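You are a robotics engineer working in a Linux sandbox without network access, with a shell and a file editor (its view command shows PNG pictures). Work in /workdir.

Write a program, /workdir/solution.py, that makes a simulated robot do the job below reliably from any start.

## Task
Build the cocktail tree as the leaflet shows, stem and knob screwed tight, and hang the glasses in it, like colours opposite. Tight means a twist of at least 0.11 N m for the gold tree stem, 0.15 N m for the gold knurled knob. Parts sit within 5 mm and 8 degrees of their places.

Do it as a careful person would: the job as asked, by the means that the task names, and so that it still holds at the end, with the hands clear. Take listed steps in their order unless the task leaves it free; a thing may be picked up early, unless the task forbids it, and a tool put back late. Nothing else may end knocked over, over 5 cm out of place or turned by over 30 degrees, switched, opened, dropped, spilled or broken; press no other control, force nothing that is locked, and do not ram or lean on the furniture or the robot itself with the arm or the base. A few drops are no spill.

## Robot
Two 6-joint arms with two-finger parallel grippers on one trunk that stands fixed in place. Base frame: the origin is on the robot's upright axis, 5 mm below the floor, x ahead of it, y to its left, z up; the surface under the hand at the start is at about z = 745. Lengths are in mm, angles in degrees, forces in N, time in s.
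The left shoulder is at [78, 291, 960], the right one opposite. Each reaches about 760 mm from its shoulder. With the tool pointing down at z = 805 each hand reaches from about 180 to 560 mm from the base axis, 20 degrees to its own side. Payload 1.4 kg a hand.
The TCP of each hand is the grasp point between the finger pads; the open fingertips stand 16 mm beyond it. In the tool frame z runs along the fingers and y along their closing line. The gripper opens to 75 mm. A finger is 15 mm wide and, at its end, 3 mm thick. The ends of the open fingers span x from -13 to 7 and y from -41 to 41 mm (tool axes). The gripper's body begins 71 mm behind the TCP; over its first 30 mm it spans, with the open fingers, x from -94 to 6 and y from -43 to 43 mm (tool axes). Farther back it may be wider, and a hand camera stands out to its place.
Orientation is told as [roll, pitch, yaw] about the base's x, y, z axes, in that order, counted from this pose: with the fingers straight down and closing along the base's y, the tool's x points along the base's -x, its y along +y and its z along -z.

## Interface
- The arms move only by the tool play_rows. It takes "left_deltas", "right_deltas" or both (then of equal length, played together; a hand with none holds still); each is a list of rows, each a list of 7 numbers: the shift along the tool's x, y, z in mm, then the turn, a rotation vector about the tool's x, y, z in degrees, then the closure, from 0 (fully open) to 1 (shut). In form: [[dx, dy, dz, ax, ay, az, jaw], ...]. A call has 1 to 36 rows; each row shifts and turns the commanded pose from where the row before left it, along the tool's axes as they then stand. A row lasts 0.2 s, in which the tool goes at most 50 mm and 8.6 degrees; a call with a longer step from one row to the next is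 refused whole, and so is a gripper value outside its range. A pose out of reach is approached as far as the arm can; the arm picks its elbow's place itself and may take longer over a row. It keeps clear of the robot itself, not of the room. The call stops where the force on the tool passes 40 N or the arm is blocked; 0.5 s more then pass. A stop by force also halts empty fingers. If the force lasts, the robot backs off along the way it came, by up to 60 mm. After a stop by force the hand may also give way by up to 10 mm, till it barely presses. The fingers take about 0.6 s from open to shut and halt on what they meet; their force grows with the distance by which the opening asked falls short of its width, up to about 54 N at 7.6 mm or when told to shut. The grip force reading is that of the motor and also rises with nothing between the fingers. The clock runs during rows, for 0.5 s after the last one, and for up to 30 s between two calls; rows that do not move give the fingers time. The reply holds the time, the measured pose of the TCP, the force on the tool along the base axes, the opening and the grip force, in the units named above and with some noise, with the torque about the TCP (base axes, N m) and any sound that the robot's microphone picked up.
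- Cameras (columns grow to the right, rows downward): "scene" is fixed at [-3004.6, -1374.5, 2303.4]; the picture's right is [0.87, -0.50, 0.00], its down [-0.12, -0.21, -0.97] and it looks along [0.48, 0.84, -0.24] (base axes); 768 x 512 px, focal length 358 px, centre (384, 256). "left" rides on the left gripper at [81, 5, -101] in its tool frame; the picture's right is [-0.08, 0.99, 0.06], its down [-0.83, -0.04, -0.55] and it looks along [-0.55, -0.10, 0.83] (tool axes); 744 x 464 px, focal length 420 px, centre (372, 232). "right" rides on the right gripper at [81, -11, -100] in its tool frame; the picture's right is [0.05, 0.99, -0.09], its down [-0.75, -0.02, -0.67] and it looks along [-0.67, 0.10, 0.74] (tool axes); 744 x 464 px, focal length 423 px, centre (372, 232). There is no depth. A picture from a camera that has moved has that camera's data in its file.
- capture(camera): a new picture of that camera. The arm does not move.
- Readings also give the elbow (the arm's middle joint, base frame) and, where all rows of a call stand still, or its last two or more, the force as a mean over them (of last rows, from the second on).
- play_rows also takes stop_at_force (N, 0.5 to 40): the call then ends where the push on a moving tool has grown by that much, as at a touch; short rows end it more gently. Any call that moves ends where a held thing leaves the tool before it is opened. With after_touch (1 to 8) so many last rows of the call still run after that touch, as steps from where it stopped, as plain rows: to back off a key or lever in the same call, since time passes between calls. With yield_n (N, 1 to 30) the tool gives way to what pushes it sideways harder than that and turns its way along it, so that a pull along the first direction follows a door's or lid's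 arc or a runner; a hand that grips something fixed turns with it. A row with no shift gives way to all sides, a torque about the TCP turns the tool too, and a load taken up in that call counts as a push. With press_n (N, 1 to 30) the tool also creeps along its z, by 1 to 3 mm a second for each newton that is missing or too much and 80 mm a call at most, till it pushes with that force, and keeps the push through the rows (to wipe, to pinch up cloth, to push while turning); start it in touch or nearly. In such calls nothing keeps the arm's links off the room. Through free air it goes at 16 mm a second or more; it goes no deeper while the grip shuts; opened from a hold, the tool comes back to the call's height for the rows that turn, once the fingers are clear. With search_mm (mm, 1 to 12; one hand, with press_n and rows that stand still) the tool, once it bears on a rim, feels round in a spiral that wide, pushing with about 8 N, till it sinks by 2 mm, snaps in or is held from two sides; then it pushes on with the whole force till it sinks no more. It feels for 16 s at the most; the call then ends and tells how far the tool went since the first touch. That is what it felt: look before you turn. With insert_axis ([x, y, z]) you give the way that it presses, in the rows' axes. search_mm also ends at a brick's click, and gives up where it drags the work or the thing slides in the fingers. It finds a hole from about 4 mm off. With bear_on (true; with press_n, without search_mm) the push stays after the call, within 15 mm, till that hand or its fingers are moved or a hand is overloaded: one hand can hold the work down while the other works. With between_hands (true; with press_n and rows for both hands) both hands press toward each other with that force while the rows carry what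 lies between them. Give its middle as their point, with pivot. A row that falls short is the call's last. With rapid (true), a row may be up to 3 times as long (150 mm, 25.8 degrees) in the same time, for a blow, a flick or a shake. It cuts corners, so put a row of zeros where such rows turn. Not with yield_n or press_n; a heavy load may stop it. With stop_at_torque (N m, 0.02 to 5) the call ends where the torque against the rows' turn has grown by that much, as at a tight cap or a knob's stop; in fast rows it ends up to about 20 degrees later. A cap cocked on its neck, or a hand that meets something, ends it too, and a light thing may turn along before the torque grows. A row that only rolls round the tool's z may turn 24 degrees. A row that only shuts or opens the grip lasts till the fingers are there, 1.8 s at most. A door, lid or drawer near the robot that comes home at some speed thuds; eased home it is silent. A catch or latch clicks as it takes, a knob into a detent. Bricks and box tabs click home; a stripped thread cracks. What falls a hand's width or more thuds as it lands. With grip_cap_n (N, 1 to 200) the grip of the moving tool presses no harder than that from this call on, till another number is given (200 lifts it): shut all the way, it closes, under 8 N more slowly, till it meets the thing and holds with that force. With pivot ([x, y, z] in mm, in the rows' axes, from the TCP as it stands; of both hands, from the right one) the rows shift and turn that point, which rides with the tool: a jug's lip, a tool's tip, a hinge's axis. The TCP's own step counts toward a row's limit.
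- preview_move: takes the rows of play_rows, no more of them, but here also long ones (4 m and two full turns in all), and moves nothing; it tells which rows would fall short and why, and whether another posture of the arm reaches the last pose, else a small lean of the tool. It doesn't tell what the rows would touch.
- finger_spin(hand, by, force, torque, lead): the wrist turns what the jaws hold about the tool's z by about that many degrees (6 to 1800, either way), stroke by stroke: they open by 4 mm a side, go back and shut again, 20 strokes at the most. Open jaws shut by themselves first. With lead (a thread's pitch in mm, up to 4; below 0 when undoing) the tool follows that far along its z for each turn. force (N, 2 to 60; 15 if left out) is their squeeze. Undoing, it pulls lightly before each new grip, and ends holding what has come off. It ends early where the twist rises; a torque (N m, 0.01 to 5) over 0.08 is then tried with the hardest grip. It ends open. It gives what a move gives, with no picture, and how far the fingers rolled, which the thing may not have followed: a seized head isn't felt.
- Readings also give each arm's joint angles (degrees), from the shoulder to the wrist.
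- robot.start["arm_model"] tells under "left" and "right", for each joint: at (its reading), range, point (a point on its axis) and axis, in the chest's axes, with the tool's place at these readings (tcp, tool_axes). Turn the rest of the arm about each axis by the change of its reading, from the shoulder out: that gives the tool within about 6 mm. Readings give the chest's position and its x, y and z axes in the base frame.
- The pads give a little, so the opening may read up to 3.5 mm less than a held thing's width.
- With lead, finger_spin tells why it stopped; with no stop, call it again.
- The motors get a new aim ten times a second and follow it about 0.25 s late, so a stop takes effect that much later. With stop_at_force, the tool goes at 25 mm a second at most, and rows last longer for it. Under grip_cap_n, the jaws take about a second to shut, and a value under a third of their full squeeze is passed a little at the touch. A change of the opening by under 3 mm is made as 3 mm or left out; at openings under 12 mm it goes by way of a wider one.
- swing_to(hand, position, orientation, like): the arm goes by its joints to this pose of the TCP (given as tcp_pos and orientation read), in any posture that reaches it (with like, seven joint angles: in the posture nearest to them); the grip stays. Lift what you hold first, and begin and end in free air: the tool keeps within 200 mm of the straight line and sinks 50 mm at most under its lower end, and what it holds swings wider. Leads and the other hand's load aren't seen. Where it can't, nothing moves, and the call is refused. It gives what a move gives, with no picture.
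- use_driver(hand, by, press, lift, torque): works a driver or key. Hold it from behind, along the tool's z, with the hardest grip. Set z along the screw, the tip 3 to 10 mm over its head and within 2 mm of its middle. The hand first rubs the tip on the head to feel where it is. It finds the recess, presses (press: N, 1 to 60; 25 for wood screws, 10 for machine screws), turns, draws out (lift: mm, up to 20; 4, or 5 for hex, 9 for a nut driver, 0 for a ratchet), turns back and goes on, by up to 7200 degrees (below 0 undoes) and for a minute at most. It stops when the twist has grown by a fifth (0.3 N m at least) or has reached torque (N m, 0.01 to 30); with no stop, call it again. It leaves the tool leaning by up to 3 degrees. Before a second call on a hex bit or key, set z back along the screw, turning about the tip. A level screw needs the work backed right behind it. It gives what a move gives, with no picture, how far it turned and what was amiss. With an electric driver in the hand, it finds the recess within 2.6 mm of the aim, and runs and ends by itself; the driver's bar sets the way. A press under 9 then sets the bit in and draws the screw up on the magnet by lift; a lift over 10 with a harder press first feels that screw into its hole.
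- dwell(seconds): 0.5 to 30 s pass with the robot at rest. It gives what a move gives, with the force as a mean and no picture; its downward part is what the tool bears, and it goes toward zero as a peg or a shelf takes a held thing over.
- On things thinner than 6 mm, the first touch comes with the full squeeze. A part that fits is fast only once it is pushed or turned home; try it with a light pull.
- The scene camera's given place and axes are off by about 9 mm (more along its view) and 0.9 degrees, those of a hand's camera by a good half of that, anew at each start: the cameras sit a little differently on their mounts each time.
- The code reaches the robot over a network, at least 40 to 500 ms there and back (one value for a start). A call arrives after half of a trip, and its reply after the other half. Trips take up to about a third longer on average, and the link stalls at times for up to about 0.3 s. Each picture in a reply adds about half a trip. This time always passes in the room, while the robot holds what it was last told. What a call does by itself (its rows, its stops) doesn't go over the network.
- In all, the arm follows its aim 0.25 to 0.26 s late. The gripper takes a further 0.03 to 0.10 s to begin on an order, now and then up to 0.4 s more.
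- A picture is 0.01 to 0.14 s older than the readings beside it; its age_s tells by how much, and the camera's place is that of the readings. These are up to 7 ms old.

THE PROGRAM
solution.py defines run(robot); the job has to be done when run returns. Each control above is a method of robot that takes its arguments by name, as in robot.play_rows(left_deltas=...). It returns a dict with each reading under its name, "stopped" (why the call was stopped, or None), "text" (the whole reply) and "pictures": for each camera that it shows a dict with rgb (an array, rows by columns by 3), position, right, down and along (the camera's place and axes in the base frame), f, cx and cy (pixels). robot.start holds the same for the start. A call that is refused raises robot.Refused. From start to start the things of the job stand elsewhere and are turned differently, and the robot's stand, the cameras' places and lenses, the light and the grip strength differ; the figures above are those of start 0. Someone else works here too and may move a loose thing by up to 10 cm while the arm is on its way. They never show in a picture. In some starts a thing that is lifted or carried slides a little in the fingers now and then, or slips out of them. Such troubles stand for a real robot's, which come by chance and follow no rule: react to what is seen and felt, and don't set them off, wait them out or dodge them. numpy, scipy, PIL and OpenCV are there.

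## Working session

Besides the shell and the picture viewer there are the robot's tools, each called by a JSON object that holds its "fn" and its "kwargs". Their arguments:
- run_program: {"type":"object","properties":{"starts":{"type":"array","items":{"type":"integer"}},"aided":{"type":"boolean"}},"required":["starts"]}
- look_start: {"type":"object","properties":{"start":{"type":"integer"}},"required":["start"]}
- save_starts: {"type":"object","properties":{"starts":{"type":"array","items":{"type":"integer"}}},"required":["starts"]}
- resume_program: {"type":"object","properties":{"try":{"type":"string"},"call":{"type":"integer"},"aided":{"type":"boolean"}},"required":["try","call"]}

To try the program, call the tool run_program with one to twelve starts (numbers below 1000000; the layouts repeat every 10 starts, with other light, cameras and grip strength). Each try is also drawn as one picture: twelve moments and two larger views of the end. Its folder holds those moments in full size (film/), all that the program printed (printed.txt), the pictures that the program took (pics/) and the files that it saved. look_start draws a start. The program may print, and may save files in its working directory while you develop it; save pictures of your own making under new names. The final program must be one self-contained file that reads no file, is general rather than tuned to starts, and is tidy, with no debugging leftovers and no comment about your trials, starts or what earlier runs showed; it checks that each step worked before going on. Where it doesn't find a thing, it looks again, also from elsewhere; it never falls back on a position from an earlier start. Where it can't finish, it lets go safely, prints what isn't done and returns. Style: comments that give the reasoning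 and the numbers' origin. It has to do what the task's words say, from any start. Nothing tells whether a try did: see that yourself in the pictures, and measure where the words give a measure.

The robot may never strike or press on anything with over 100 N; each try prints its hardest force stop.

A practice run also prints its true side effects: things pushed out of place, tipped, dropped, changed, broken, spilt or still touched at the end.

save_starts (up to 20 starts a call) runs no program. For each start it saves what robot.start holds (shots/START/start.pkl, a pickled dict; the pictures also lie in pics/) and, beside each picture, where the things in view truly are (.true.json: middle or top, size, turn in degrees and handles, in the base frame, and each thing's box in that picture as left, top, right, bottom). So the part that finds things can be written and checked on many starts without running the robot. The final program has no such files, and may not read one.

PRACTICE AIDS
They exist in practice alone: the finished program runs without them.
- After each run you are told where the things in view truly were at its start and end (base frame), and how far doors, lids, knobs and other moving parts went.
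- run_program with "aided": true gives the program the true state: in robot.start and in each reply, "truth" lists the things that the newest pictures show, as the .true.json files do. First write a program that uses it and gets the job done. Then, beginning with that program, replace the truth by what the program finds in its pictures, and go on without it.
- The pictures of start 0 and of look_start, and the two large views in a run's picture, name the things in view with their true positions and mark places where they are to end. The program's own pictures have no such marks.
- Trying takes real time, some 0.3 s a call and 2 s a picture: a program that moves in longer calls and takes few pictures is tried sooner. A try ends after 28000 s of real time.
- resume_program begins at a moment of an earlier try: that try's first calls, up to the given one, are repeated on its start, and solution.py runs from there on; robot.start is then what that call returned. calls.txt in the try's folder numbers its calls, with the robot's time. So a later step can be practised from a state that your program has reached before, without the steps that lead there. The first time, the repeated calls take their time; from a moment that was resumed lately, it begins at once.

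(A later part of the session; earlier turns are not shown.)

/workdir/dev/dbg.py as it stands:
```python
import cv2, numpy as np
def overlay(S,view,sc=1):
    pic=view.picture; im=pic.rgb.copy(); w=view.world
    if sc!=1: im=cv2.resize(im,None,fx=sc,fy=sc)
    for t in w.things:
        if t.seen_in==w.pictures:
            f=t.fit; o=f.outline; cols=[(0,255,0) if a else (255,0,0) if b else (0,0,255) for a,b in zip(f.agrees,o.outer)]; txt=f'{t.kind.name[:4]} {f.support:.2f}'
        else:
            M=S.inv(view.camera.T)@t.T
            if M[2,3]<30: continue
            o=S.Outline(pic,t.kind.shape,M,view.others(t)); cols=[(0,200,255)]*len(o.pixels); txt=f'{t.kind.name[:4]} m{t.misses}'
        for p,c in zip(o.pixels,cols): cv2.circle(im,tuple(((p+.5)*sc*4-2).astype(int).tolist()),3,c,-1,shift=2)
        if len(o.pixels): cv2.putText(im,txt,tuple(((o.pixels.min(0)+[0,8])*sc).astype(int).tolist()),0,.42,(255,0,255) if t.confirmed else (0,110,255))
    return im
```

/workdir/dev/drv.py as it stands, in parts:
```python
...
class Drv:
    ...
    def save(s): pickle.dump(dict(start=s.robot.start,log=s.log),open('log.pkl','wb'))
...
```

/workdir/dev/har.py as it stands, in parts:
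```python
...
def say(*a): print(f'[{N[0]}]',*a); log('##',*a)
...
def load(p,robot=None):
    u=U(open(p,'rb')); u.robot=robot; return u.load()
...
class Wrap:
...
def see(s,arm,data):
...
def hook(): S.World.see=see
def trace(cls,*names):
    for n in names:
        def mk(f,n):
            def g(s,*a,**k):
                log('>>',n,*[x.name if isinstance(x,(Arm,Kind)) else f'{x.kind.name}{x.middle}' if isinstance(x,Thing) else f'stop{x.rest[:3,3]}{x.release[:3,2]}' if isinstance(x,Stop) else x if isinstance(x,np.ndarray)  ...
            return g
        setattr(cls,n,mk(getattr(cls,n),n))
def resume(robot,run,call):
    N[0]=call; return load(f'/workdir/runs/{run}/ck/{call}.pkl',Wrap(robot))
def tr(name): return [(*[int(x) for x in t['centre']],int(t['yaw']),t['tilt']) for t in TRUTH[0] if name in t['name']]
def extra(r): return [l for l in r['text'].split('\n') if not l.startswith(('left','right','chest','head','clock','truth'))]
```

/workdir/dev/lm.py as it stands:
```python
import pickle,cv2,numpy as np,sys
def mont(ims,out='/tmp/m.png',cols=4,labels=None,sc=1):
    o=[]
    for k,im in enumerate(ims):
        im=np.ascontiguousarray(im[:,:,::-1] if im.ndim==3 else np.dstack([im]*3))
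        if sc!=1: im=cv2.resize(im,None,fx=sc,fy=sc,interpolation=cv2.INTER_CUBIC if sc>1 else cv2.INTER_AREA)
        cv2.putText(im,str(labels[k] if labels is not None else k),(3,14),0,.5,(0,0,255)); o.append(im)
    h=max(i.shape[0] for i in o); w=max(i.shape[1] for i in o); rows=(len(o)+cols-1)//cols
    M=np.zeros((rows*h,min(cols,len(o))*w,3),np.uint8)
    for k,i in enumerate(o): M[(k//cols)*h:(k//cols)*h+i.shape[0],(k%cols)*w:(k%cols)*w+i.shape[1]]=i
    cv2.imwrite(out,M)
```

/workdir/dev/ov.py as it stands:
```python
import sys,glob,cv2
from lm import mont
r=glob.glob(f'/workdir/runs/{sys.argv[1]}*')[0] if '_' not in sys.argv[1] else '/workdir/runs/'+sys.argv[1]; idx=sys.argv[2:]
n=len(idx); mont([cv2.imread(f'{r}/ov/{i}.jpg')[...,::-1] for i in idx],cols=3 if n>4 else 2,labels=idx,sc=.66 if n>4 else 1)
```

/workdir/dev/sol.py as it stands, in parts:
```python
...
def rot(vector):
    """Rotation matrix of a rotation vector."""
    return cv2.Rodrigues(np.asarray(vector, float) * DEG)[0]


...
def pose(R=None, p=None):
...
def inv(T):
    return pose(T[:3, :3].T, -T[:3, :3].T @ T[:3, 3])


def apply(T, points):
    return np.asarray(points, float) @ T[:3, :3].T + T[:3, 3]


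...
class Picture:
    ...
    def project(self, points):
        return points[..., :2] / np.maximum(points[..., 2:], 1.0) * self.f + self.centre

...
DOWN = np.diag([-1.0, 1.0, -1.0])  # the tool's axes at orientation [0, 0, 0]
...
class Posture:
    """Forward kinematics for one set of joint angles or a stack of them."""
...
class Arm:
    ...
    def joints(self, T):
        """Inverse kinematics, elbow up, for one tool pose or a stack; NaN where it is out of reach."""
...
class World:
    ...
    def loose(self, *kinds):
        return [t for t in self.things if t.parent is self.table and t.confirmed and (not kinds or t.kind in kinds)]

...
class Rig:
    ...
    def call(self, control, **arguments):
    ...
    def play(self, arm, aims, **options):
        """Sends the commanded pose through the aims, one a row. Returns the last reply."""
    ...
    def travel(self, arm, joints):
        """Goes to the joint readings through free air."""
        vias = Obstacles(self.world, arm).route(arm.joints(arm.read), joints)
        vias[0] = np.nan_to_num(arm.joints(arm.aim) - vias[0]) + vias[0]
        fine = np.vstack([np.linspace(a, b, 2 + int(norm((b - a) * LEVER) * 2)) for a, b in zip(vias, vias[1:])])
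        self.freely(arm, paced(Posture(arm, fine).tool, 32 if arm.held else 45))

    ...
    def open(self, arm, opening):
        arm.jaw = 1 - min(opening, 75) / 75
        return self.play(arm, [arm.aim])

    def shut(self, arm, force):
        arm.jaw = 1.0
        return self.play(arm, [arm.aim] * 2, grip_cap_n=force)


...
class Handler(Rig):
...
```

{"fn": "resume_program", "kwargs": {"try": "012_start6", "call": 60, "aided": true}}

```text
start 6: the program ran to its end; ended at 249 s after 57 calls; force stops 0; side effects: none; picture: runs/014_start6/film.png
truly, at the start (base frame, mm): marble tree foot middle [462.0, 269.0, 767.0], turned -70.0 degrees; walnut hub middle [290.0, 52.0, 760.0], turned -5.0 degrees; gold tree branch middle [334.0, 588.0, 766.0], turned -81.0 degrees; purple cordial glass middle [374.0, -109.0, 784.0], turned -23.0 degrees; gold tree branch middle [463.0, 723.0, 752.0], turned -135.0 degrees; pink cordial glass middle [584.0, 53.0, 784.0], turned -58.0 degrees; gold tree branch middle [536.0, 475.0, 752.0], turned 129.0 degrees; purple cordial glass middle [480.0, 65.0, 784.0], turned 163.0 degrees; gold tree branch middle [220.0, 491.0, 752.0], turned 180.0 degrees; pink cordial glass middle [466.0, -121.0, 784.0], turned -35.0 degrees; gold tree stem middle [270.0, 278.0, 765.0], turned 118.0 degrees; gold knurled knob middle [265.0, 147.0, 758.0], turned -67.0 degrees; beech branch rest middle [380.0, 531.0, 759.0], turned -105.0 degrees
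truly, at the end (base frame, mm): marble tree foot middle [452.0, 267.0, 767.0], turned -71.0 degrees; walnut hub middle [290.0, 52.0, 760.0], turned -5.0 degrees; gold tree branch middle [334.0, 588.0, 766.0], turned -81.0 degrees; purple cordial glass middle [374.0, -109.0, 784.0], turned -23.0 degrees; gold tree branch middle [463.0, 723.0, 752.0], turned -135.0 degrees; pink cordial glass middle [584.0, 53.0, 784.0], turned -58.0 degrees; gold tree branch middle [536.0, 475.0, 752.0], turned 129.0 degrees; purple cordial glass middle [480.0, 65.0, 784.0], turned 163.0 degrees; gold tree branch middle [220.0, 491.0, 752.0], turned 180.0 degrees; gold tree stem middle [452.0, 267.0, 855.0], turned 69.0 degrees; gold knurled knob middle [265.0, 147.0, 758.0], turned -67.0 degrees; beech branch rest middle [380.0, 531.0, 759.0], turned -105.0 degrees; leaflet middle [773.0, 263.0, 879.0], turned -85.0 degrees
[60] [ 0.1 -0.4 16.1  0.1 -0. ]
[62] [ 3.9 -5.6 19.1 -1.9  1.4]
[64] [-4.6 -0.6 16.2  0.9  1.9]
[65] [-4.6 -0.6 15.6  0.6  1.8]
[66] [-0.1 -1.4 12.5  0.1  0.3]
[67] [-0.1 -1.3 12.1  0.1  0.3]
[68] [ 0.  -1.   5.7 -0.1  0.2] [1.7 1.5 4.7]
[69] [-0.  -0.8  5.8 -0.1  0. ]
[71] [-0.2 -0.8  5.3 -0.1  0.4] [ 7.  -1.8  2.7] [(452, 267, 859, -80, 0)]
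[76] [ -0.5   1.8 122.9] -89 [ 1.2 -1.5 -0.1] 0.05 [] [(452, 267, 859, 99, 0)] -71 4.2
[81] [ -0.3   1.2 122.2] -89 [-2.5  0.   0.2] 0.07 [] [(452, 267, 858, -82, 0)] -71 3.8
[86] [ -0.6   0.5 122.1] -89 [ 5.4 -1.   1.2] 0.09 [] [(452, 267, 857, 98, 0)] -71 3.3
[91] [ -0.6   1.  121. ] -89 [-2.4  0.4 -0.3] 0.07 [] [(452, 267, 857, -82, 0)] -71 3.0
[96] [ -0.5   1.1 120.8] -89 [ 5.3 -0.4  2.3] 0.0 [] [(452, 267, 856, 97, 0)] -71 2.6
[101] [ -0.9   1.5 120.1] -89 [ 2.4 -0.3  0.9] 0.05 [] [(452, 267, 856, -82, 0)] -71 2.2
[106] [ -0.4   0.9 117.9] -89 [ 2.  -0.3  1.2] 0.07 [] [(452, 267, 855, 97, 0)] -71 1.5
[111] [ -0.1  -0.1 118.1] 58 [0.8 1.  2.3] -0.03 ['stopped in row 6 (left hand): the torque grew by the amount asked; the commanded pose is now the measured one'] [(452, 267, 855, 67, 0)] -71 1.8
[116] [  1.    1.1 118.8] 32 [0.6 0.4 1.1] -0.04 ['stopped in row 10 (left hand): the torque grew by the amount asked; the commanded pose is now the measured one'] [(452, 267, 855, 69, 0)] -71 1.5
```

```bash
cd /workdir; grep PIC runs/014_start6/dev.txt | cut -c1-170 | head -8; cd dev; cat > crop.py <<'E'
import sys,glob
from har import *
from lm import mont
def rundir(a): return glob.glob(f'/workdir/runs/{a}*')[0] if '_' not in a else '/workdir/runs/'+a
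def getview(r,i):
    w,arm,d=load(f'{rundir(r)}/ov/{i}.pkl'); d['rgb']=cv2.imdecode(d['rgb'],1); w.white=w.white.astype(float); w.not_white=w.not_white.astype(float); return w,arm,d
if __name__=='__main__':
    # run kind z halfsize scale pics...
    r,name,z,hs,sc=sys.argv[1],sys.argv[2],float(sys.argv[3]),int(sys.argv[4]),float(sys.argv[5]); o=[]
    for i in sys.argv[6:]:
        raw=i.endswith('r'); w,arm,d=getview(r,i.rstrip('r')); v=w.see(arm,d)
        t=[t for t in w.things if t.kind.name==name][0] if name!='held' else [a.held for a in w.arms if a.held][0]
        c=v.picture.project(apply(inv(arm.camera.T)@t.T,[0,0,z]))
        im=cv2.resize(d['rgb'],None,fx=sc,fy=sc,interpolation=2) if raw else overlay(S,v,sc)
        o.append(cv2.getRectSubPix(im,(int(2*hs*sc),)*2,tuple((c*sc).tolist())))
    mont(o,cols=min(4,int(1700/(2*hs*sc))),labels=sys.argv[6:])
E
python3 crop.py 014 foot 40 60 3.5 20r 20 24 34; cp /tmp/m.png /tmp/m2.png; python3 ov.py 014 20 34
```

```text
[62 111] PIC 20 r 1.7s 7 stem[-6.7 -1.4 -3.4 -0.3 -2.4 -0. ] s1.00/0.60; rest[-6.5 19.8  1.4  0.6 -0.4 -0.6] s0.82/0.82
[64 119] PIC 21 l 0.7s 5 HELD stem[7.6 1.9 1.3 0.  2.9 0. ] s0.84/0.66; bran[-3.5  1.8 -0.  -0.  -0.1  1.5] s0.82/0.64
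[65 119] PIC 22 r 1.1s 7 
[67 122] PIC 23 r 1.0s 7 
[69 125] PIC 24 r 1.1s 7 
[71 132] PIC 25 r 1.1s 7 
[76 145] PIC 26 r 1.1s 7 
[81 159] PIC 27 r 1.1s 7 
```

View /tmp/m.png

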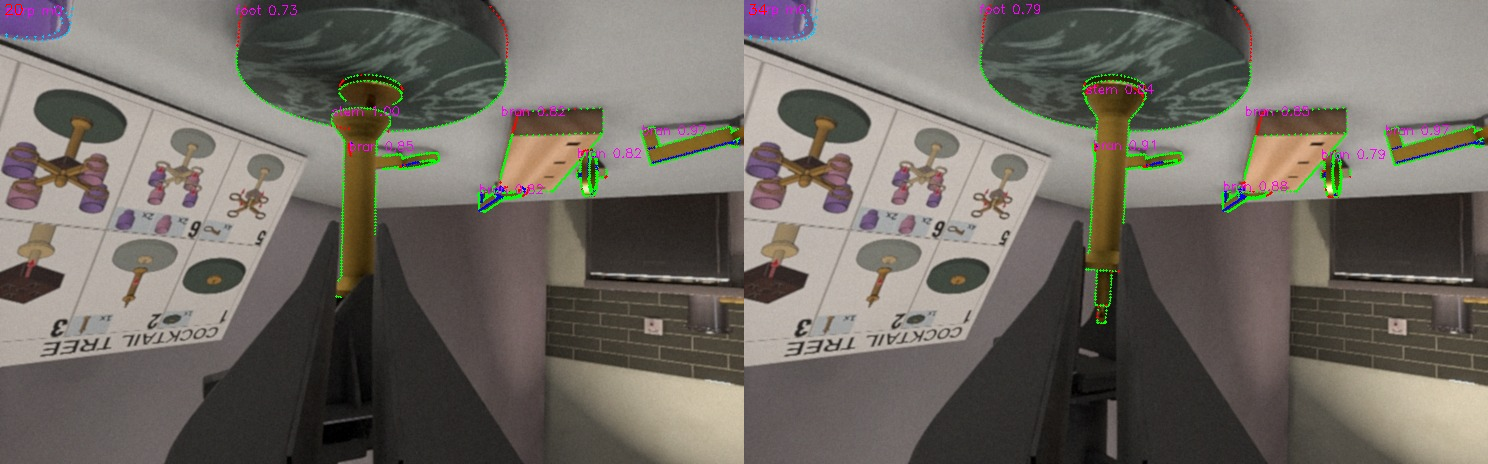

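View /tmp/m2.png

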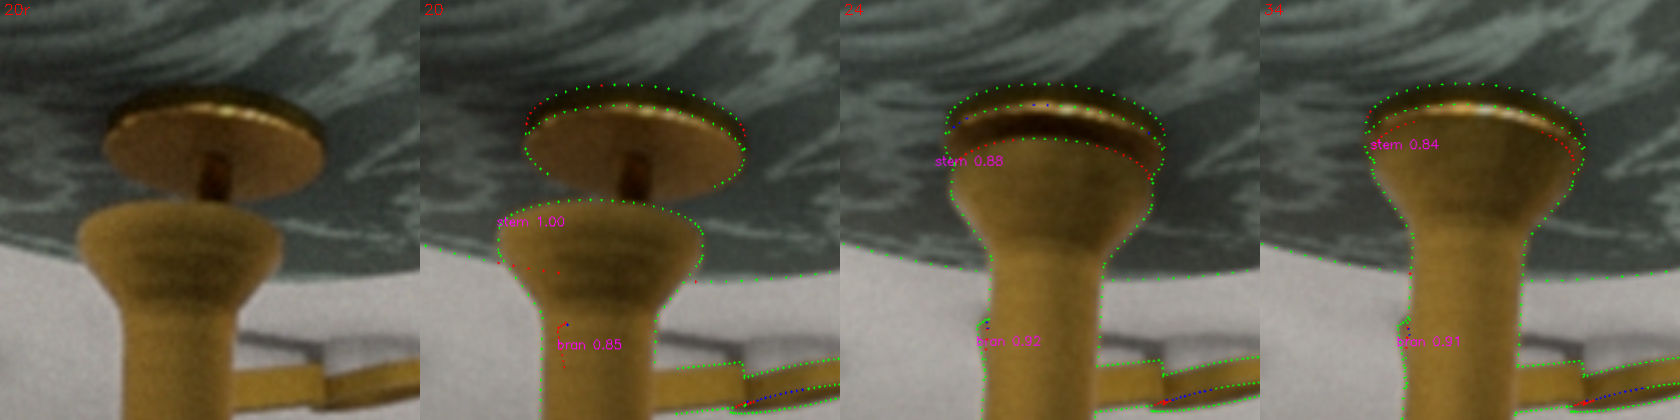

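```bash
cd /workdir; cat > solution.py <<'E'
import sys; sys.path.insert(0,'/workdir/dev')
from har import *
hook(); trace(Handler,'pick','put_down','inspect','approach')
def run(robot):
    H=resume(robot,'014_start6',116); w=H.world
    try:
        L,R=H.arms; foot=w.loose(FOOT)[0]
        def st(r,cap=False):
            if cap: H.robot.capture(camera='right')
            return f"{r['left_orientation'][2]}/{r['left_ft_torque'][2]}"+(str(extra(r)) if extra(r) else '')+(f" [{tr('tree stem')[0][2:4]} {tr('foot')[0][3]} F{L.force}]" if cap else '')
        def turn(a,**k): return H.play(L,[L.aim@pose(rot(a*Z))],**k)
        say(st(H.shut(L,200),1))
        say(*[st(turn(1),i%4==3) for i in range(12)])
        say(st(H.open(L,48),1)); say(st(H.call('dwell',seconds=3),1));L.aim=L.read
        say(st(H.shut(L,200),1))
        say(*[st(turn(-1),i%4==3) for i in range(16)])
        say(*[st(turn(2),i%4==3) for i in range(16)])
    except Exception: traceback.print_exc(file=sys.stdout)
E
```

```text
(no output)
```

{"fn": "resume_program", "kwargs": {"try": "014_start6", "call": 116, "aided": true}}

```text
start 6: the program ran to its end; ended at 317 s after 63 calls; force stops 0; side effects: none; picture: runs/015_start6/film.png
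truly, at the start (base frame, mm): marble tree foot middle [462.0, 269.0, 767.0], turned -70.0 degrees; walnut hub middle [290.0, 52.0, 760.0], turned -5.0 degrees; gold tree branch middle [334.0, 588.0, 766.0], turned -81.0 degrees; purple cordial glass middle [374.0, -109.0, 784.0], turned -23.0 degrees; gold tree branch middle [463.0, 723.0, 752.0], turned -135.0 degrees; pink cordial glass middle [584.0, 53.0, 784.0], turned -58.0 degrees; gold tree branch middle [536.0, 475.0, 752.0], turned 129.0 degrees; purple cordial glass middle [480.0, 65.0, 784.0], turned 163.0 degrees; gold tree branch middle [220.0, 491.0, 752.0], turned 180.0 degrees; pink cordial glass middle [466.0, -121.0, 784.0], turned -35.0 degrees; gold tree stem middle [270.0, 278.0, 765.0], turned 118.0 degrees; gold knurled knob middle [265.0, 147.0, 758.0], turned -67.0 degrees; beech branch rest middle [380.0, 531.0, 759.0], turned -105.0 degrees
truly, at the end (base frame, mm): marble tree foot middle [452.0, 267.0, 767.0], turned -71.0 degrees; walnut hub middle [290.0, 52.0, 760.0], turned -5.0 degrees; gold tree branch middle [334.0, 588.0, 766.0], turned -81.0 degrees; purple cordial glass middle [374.0, -109.0, 784.0], turned -23.0 degrees; gold tree branch middle [463.0, 723.0, 752.0], turned -135.0 degrees; pink cordial glass middle [584.0, 53.0, 784.0], turned -58.0 degrees; gold tree branch middle [536.0, 475.0, 752.0], turned 129.0 degrees; purple cordial glass middle [480.0, 65.0, 784.0], turned 163.0 degrees; gold tree branch middle [220.0, 491.0, 752.0], turned 180.0 degrees; pink cordial glass middle [466.0, -121.0, 784.0], turned -35.0 degrees; gold tree stem middle [406.0, 150.0, 774.0], turned -10.0 degrees; gold knurled knob middle [265.0, 147.0, 758.0], turned -67.0 degrees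; leaflet middle [773.0, 263.0, 879.0], turned -85.0 degrees; beech branch rest middle [380.0, 531.0, 759.0], turned -105.0 degrees
[118] -126.7/-0.02 [(774, -10) -71 F[ 1.6 -0.9 -0.2]]
[133] -127.1/0.01 -127.0/0.01 -127.4/0.05 -127.3/0.02 [(774, -10) -71 F[ 1.2 -0.4  0. ]] -127.7/0.0 -127.7/-0.01 -128.3/0.03 -128.3/0.04 [(774, -10) -71 F[ 0.9 -0.4  0.5]] -128.5/0.0 -128.5/-0.02 -129.1/-0.04 -129.1/0.01 [(774, -10) -71 F[ 1.3 -0.3 -0.3]]
[135] -129.1/-0.03 [(774, -10) -71 F[0.6 0.3 0.7]]
[137] -129.1/-0.03 [(774, -10) -71 F[0.9 1.1 0.1]]
[139] -129.3/-0.01 [(774, -10) -71 F[-0.8 -0.2  0. ]]
[159] -128.2/0.0 -127.3/-0.03 -126.4/-0.02 -125.5/-0.02 [(774, -10) -71 F[-1.5  0.4 -0.5]] -124.5/0.03 -123.5/-0.04 -122.6/-0.03 -121.6/-0.05 [(774, -10) -71 F[-3.6  1.7 -0.6]] -120.5/-0.04 -119.4/0.03 -118.7/-0.02 -117.3/-0.06 [(774, -10) -71 F[3.8 0.2 0.2]] -116.5/0.04 -115.6/-0.04 -114.7/-0.04 -113.6/-0.06 [(774, -10) -71 F[2.9 0.9 1.3]]
[179] -114.9/0.02 -117.1/0.04 -119.1/0.03 -121.1/0.02 [(774, -10) -71 F[ 2.  -0.6  0.6]] -123.2/0.09 -125.4/-0.02 -127.2/0.01 -129.1/-0.01 [(774, -10) -71 F[ 1.3 -0.7 -0.2]] -129.1/0.0 -129.5/0.02 -129.8/0.02 -129.9/0.0 [(774, -10) -71 F[ 1.8 -0.2 -0.4]] -130.2/0.01 -130.3/-0.01 -130.6/-0.04 -131.1/-0.05 [(774, -10) -71 F[-2.1  2.3 -0.9]]
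```

```bash
cd /workdir; cat > solution.py <<'E'
import sys; sys.path.insert(0,'/workdir/dev')
from har import *
def run(robot):
    H=Handler(Wrap(robot)); D=[]
    try:
      rng=np.random.default_rng(1)
      for L,p in zip(H.arms,([440,280,930],[450,-300,900])):
        H.travel(L,L.joints(pose(rot((-3 if L.side>0 else -30)*Y)@DOWN,p))); q0=L.joints(L.aim); q=q0.copy()
        for i in range(50):
            if i%10!=9: q=q+rng.normal(0,1,6)*rng.choice([.15,.4,1.])-.1*(q-q0)
            H.play(L,[Posture(L,q).tool]); D.append(np.r_[q,L.joints(L.read)])
      np.save('d.npy',D)
    except Exception: traceback.print_exc(file=sys.stdout)
E
```

```text
(no output)
```

{"fn": "run_program", "kwargs": {"starts": [6,1], "aided": true}}

```text
start 6: the program ran to its end; ended at 96 s after 102 calls; force stops 0; side effects: none; picture: runs/016_start6/film.png
truly, at the start (base frame, mm): marble tree foot middle [462.0, 269.0, 767.0], turned -70.0 degrees; walnut hub middle [290.0, 52.0, 760.0], turned -5.0 degrees; gold tree branch middle [334.0, 588.0, 766.0], turned -81.0 degrees; purple cordial glass middle [374.0, -109.0, 784.0], turned -23.0 degrees; gold tree branch middle [463.0, 723.0, 752.0], turned -135.0 degrees; pink cordial glass middle [584.0, 53.0, 784.0], turned -58.0 degrees; gold tree branch middle [536.0, 475.0, 752.0], turned 129.0 degrees; purple cordial glass middle [480.0, 65.0, 784.0], turned 163.0 degrees; gold tree branch middle [220.0, 491.0, 752.0], turned 180.0 degrees; pink cordial glass middle [466.0, -121.0, 784.0], turned -35.0 degrees; gold tree stem middle [270.0, 278.0, 765.0], turned 118.0 degrees; gold knurled knob middle [265.0, 147.0, 758.0], turned -67.0 degrees; beech branch rest middle [380.0, 531.0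, 759.0], turned -105.0 degrees
truly, at the end (base frame, mm): marble tree foot middle [462.0, 269.0, 767.0], turned -70.0 degrees; walnut hub middle [290.0, 52.0, 760.0], turned -5.0 degrees; purple cordial glass middle [374.0, -109.0, 784.0], turned -23.0 degrees; pink cordial glass middle [584.0, 53.0, 784.0], turned -58.0 degrees; gold tree branch middle [536.0, 475.0, 752.0], turned 129.0 degrees; purple cordial glass middle [480.0, 65.0, 784.0], turned 163.0 degrees; pink cordial glass middle [466.0, -121.0, 784.0], turned -35.0 degrees; gold tree stem middle [270.0, 278.0, 765.0], turned 118.0 degrees; gold knurled knob middle [265.0, 147.0, 758.0], turned -67.0 degrees; beech branch rest middle [380.0, 531.0, 759.0], turned -105.0 degrees; leaflet middle [773.0, 263.0, 879.0], turned -85.0 degrees

start 1: the program ran to its end; ended at 87 s after 102 calls; force stops 0; side effects: none; picture: runs/016_start1/film.png
truly, at the start (base frame, mm): marble tree foot middle [542.0, -76.0, 759.0], turned -83.0 degrees; walnut hub middle [419.0, -465.0, 752.0], turned 64.0 degrees; gold tree branch middle [329.0, 21.0, 744.0], turned -166.0 degrees; purple cordial glass middle [569.0, -301.0, 776.0], turned -115.0 degrees; gold tree branch middle [383.0, 188.0, 744.0], turned -103.0 degrees; pink cordial glass middle [550.0, -406.0, 776.0], turned 10.0 degrees; gold tree branch middle [561.0, 189.0, 758.0], turned -104.0 degrees; purple cordial glass middle [546.0, -537.0, 776.0], turned 93.0 degrees; gold tree branch middle [515.0, 304.0, 750.0], turned -38.0 degrees; pink cordial glass middle [323.0, -143.0, 776.0], turned 165.0 degrees; gold tree stem middle [382.0, -115.0, 758.0], turned 99.0 degrees; gold knurled knob middle [363.0, -320.0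, 750.0], turned 28.0 degrees; beech branch rest middle [505.0, 167.0, 751.0], turned -92.0 degrees
truly, at the end (base frame, mm): marble tree foot middle [542.0, -76.0, 759.0], turned -83.0 degrees; walnut hub middle [419.0, -465.0, 752.0], turned 64.0 degrees; gold tree branch middle [329.0, 21.0, 744.0], turned -166.0 degrees; purple cordial glass middle [569.0, -301.0, 776.0], turned -115.0 degrees; gold tree branch middle [383.0, 188.0, 744.0], turned -103.0 degrees; pink cordial glass middle [550.0, -406.0, 776.0], turned 10.0 degrees; gold tree branch middle [561.0, 189.0, 758.0], turned -104.0 degrees; purple cordial glass middle [546.0, -537.0, 776.0], turned 93.0 degrees; gold tree branch middle [515.0, 304.0, 750.0], turned -38.0 degrees; pink cordial glass middle [323.0, -143.0, 776.0], turned 165.0 degrees; gold tree stem middle [382.0, -115.0, 758.0], turned 99.0 degrees; gold knurled knob middle [363.0, -320.0, 750.0], turned 28.0 degrees; beech branch rest middle [505.0, 167.0, 751.0], turned -92.0 degrees
```

```bash
cd /workdir; python3 - <<'E'
import numpy as np,cv2
im=np.full((900,1600,3),255,np.uint8)
for c,s in enumerate((6,1)):
  D=np.load(f'runs/016_start{s}/d.npy')
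  for h in range(2):
    d=D[50*h:50*h+50]
    for j in range(6):
        m=d[:,j].mean()
        for col,v in(((255,0,0),d[:,j]),((0,0,255),d[:,6+j])):
            cv2.polylines(im,[np.c_[(2*c+h)*400+np.arange(50)*7.8,75+150*j-(v-m)*24].astype(np.int32)],False,col,1,cv2.LINE_AA)
    e=d[:,:6]-d[:,6:]; dr=np.diff(d[:,6:],axis=0)
    print(s,h,' '.join(f'J{j+1} +{e[1:,j][dr[:,j]>.2].mean():.2f}({e[1:,j][dr[:,j]>.2].std():.2f}) -{-e[1:,j][dr[:,j]<-.2].mean():.2f}' for j in range(6)))
cv2.imwrite('/tmp/m.png',im)
E
```

```text
6 0 J1 +0.24(0.14) -0.01 J2 +0.21(0.10) -0.38 J3 +-0.03(0.23) -0.10 J4 +-0.12(0.21) -0.06 J5 +0.21(0.11) -0.12 J6 +0.24(0.21) -0.08
6 1 J1 +0.03(0.10) -0.15 J2 +0.37(0.23) -0.27 J3 +-0.03(0.12) -0.18 J4 +0.08(0.18) --0.01 J5 +0.02(0.18) -0.10 J6 +0.05(0.10) -0.08
1 0 J1 +0.12(0.14) -0.07 J2 +0.06(0.24) -0.51 J3 +0.10(0.24) -0.02 J4 +0.08(0.19) -0.10 J5 +0.15(0.11) -0.24 J6 +0.15(0.24) -0.11
1 1 J1 +0.11(0.15) -0.10 J2 +0.16(0.23) -0.21 J3 +0.05(0.26) -0.21 J4 +0.10(0.19) -0.10 J5 +0.08(0.14) -0.03 J6 +0.02(0.16) -0.18
```

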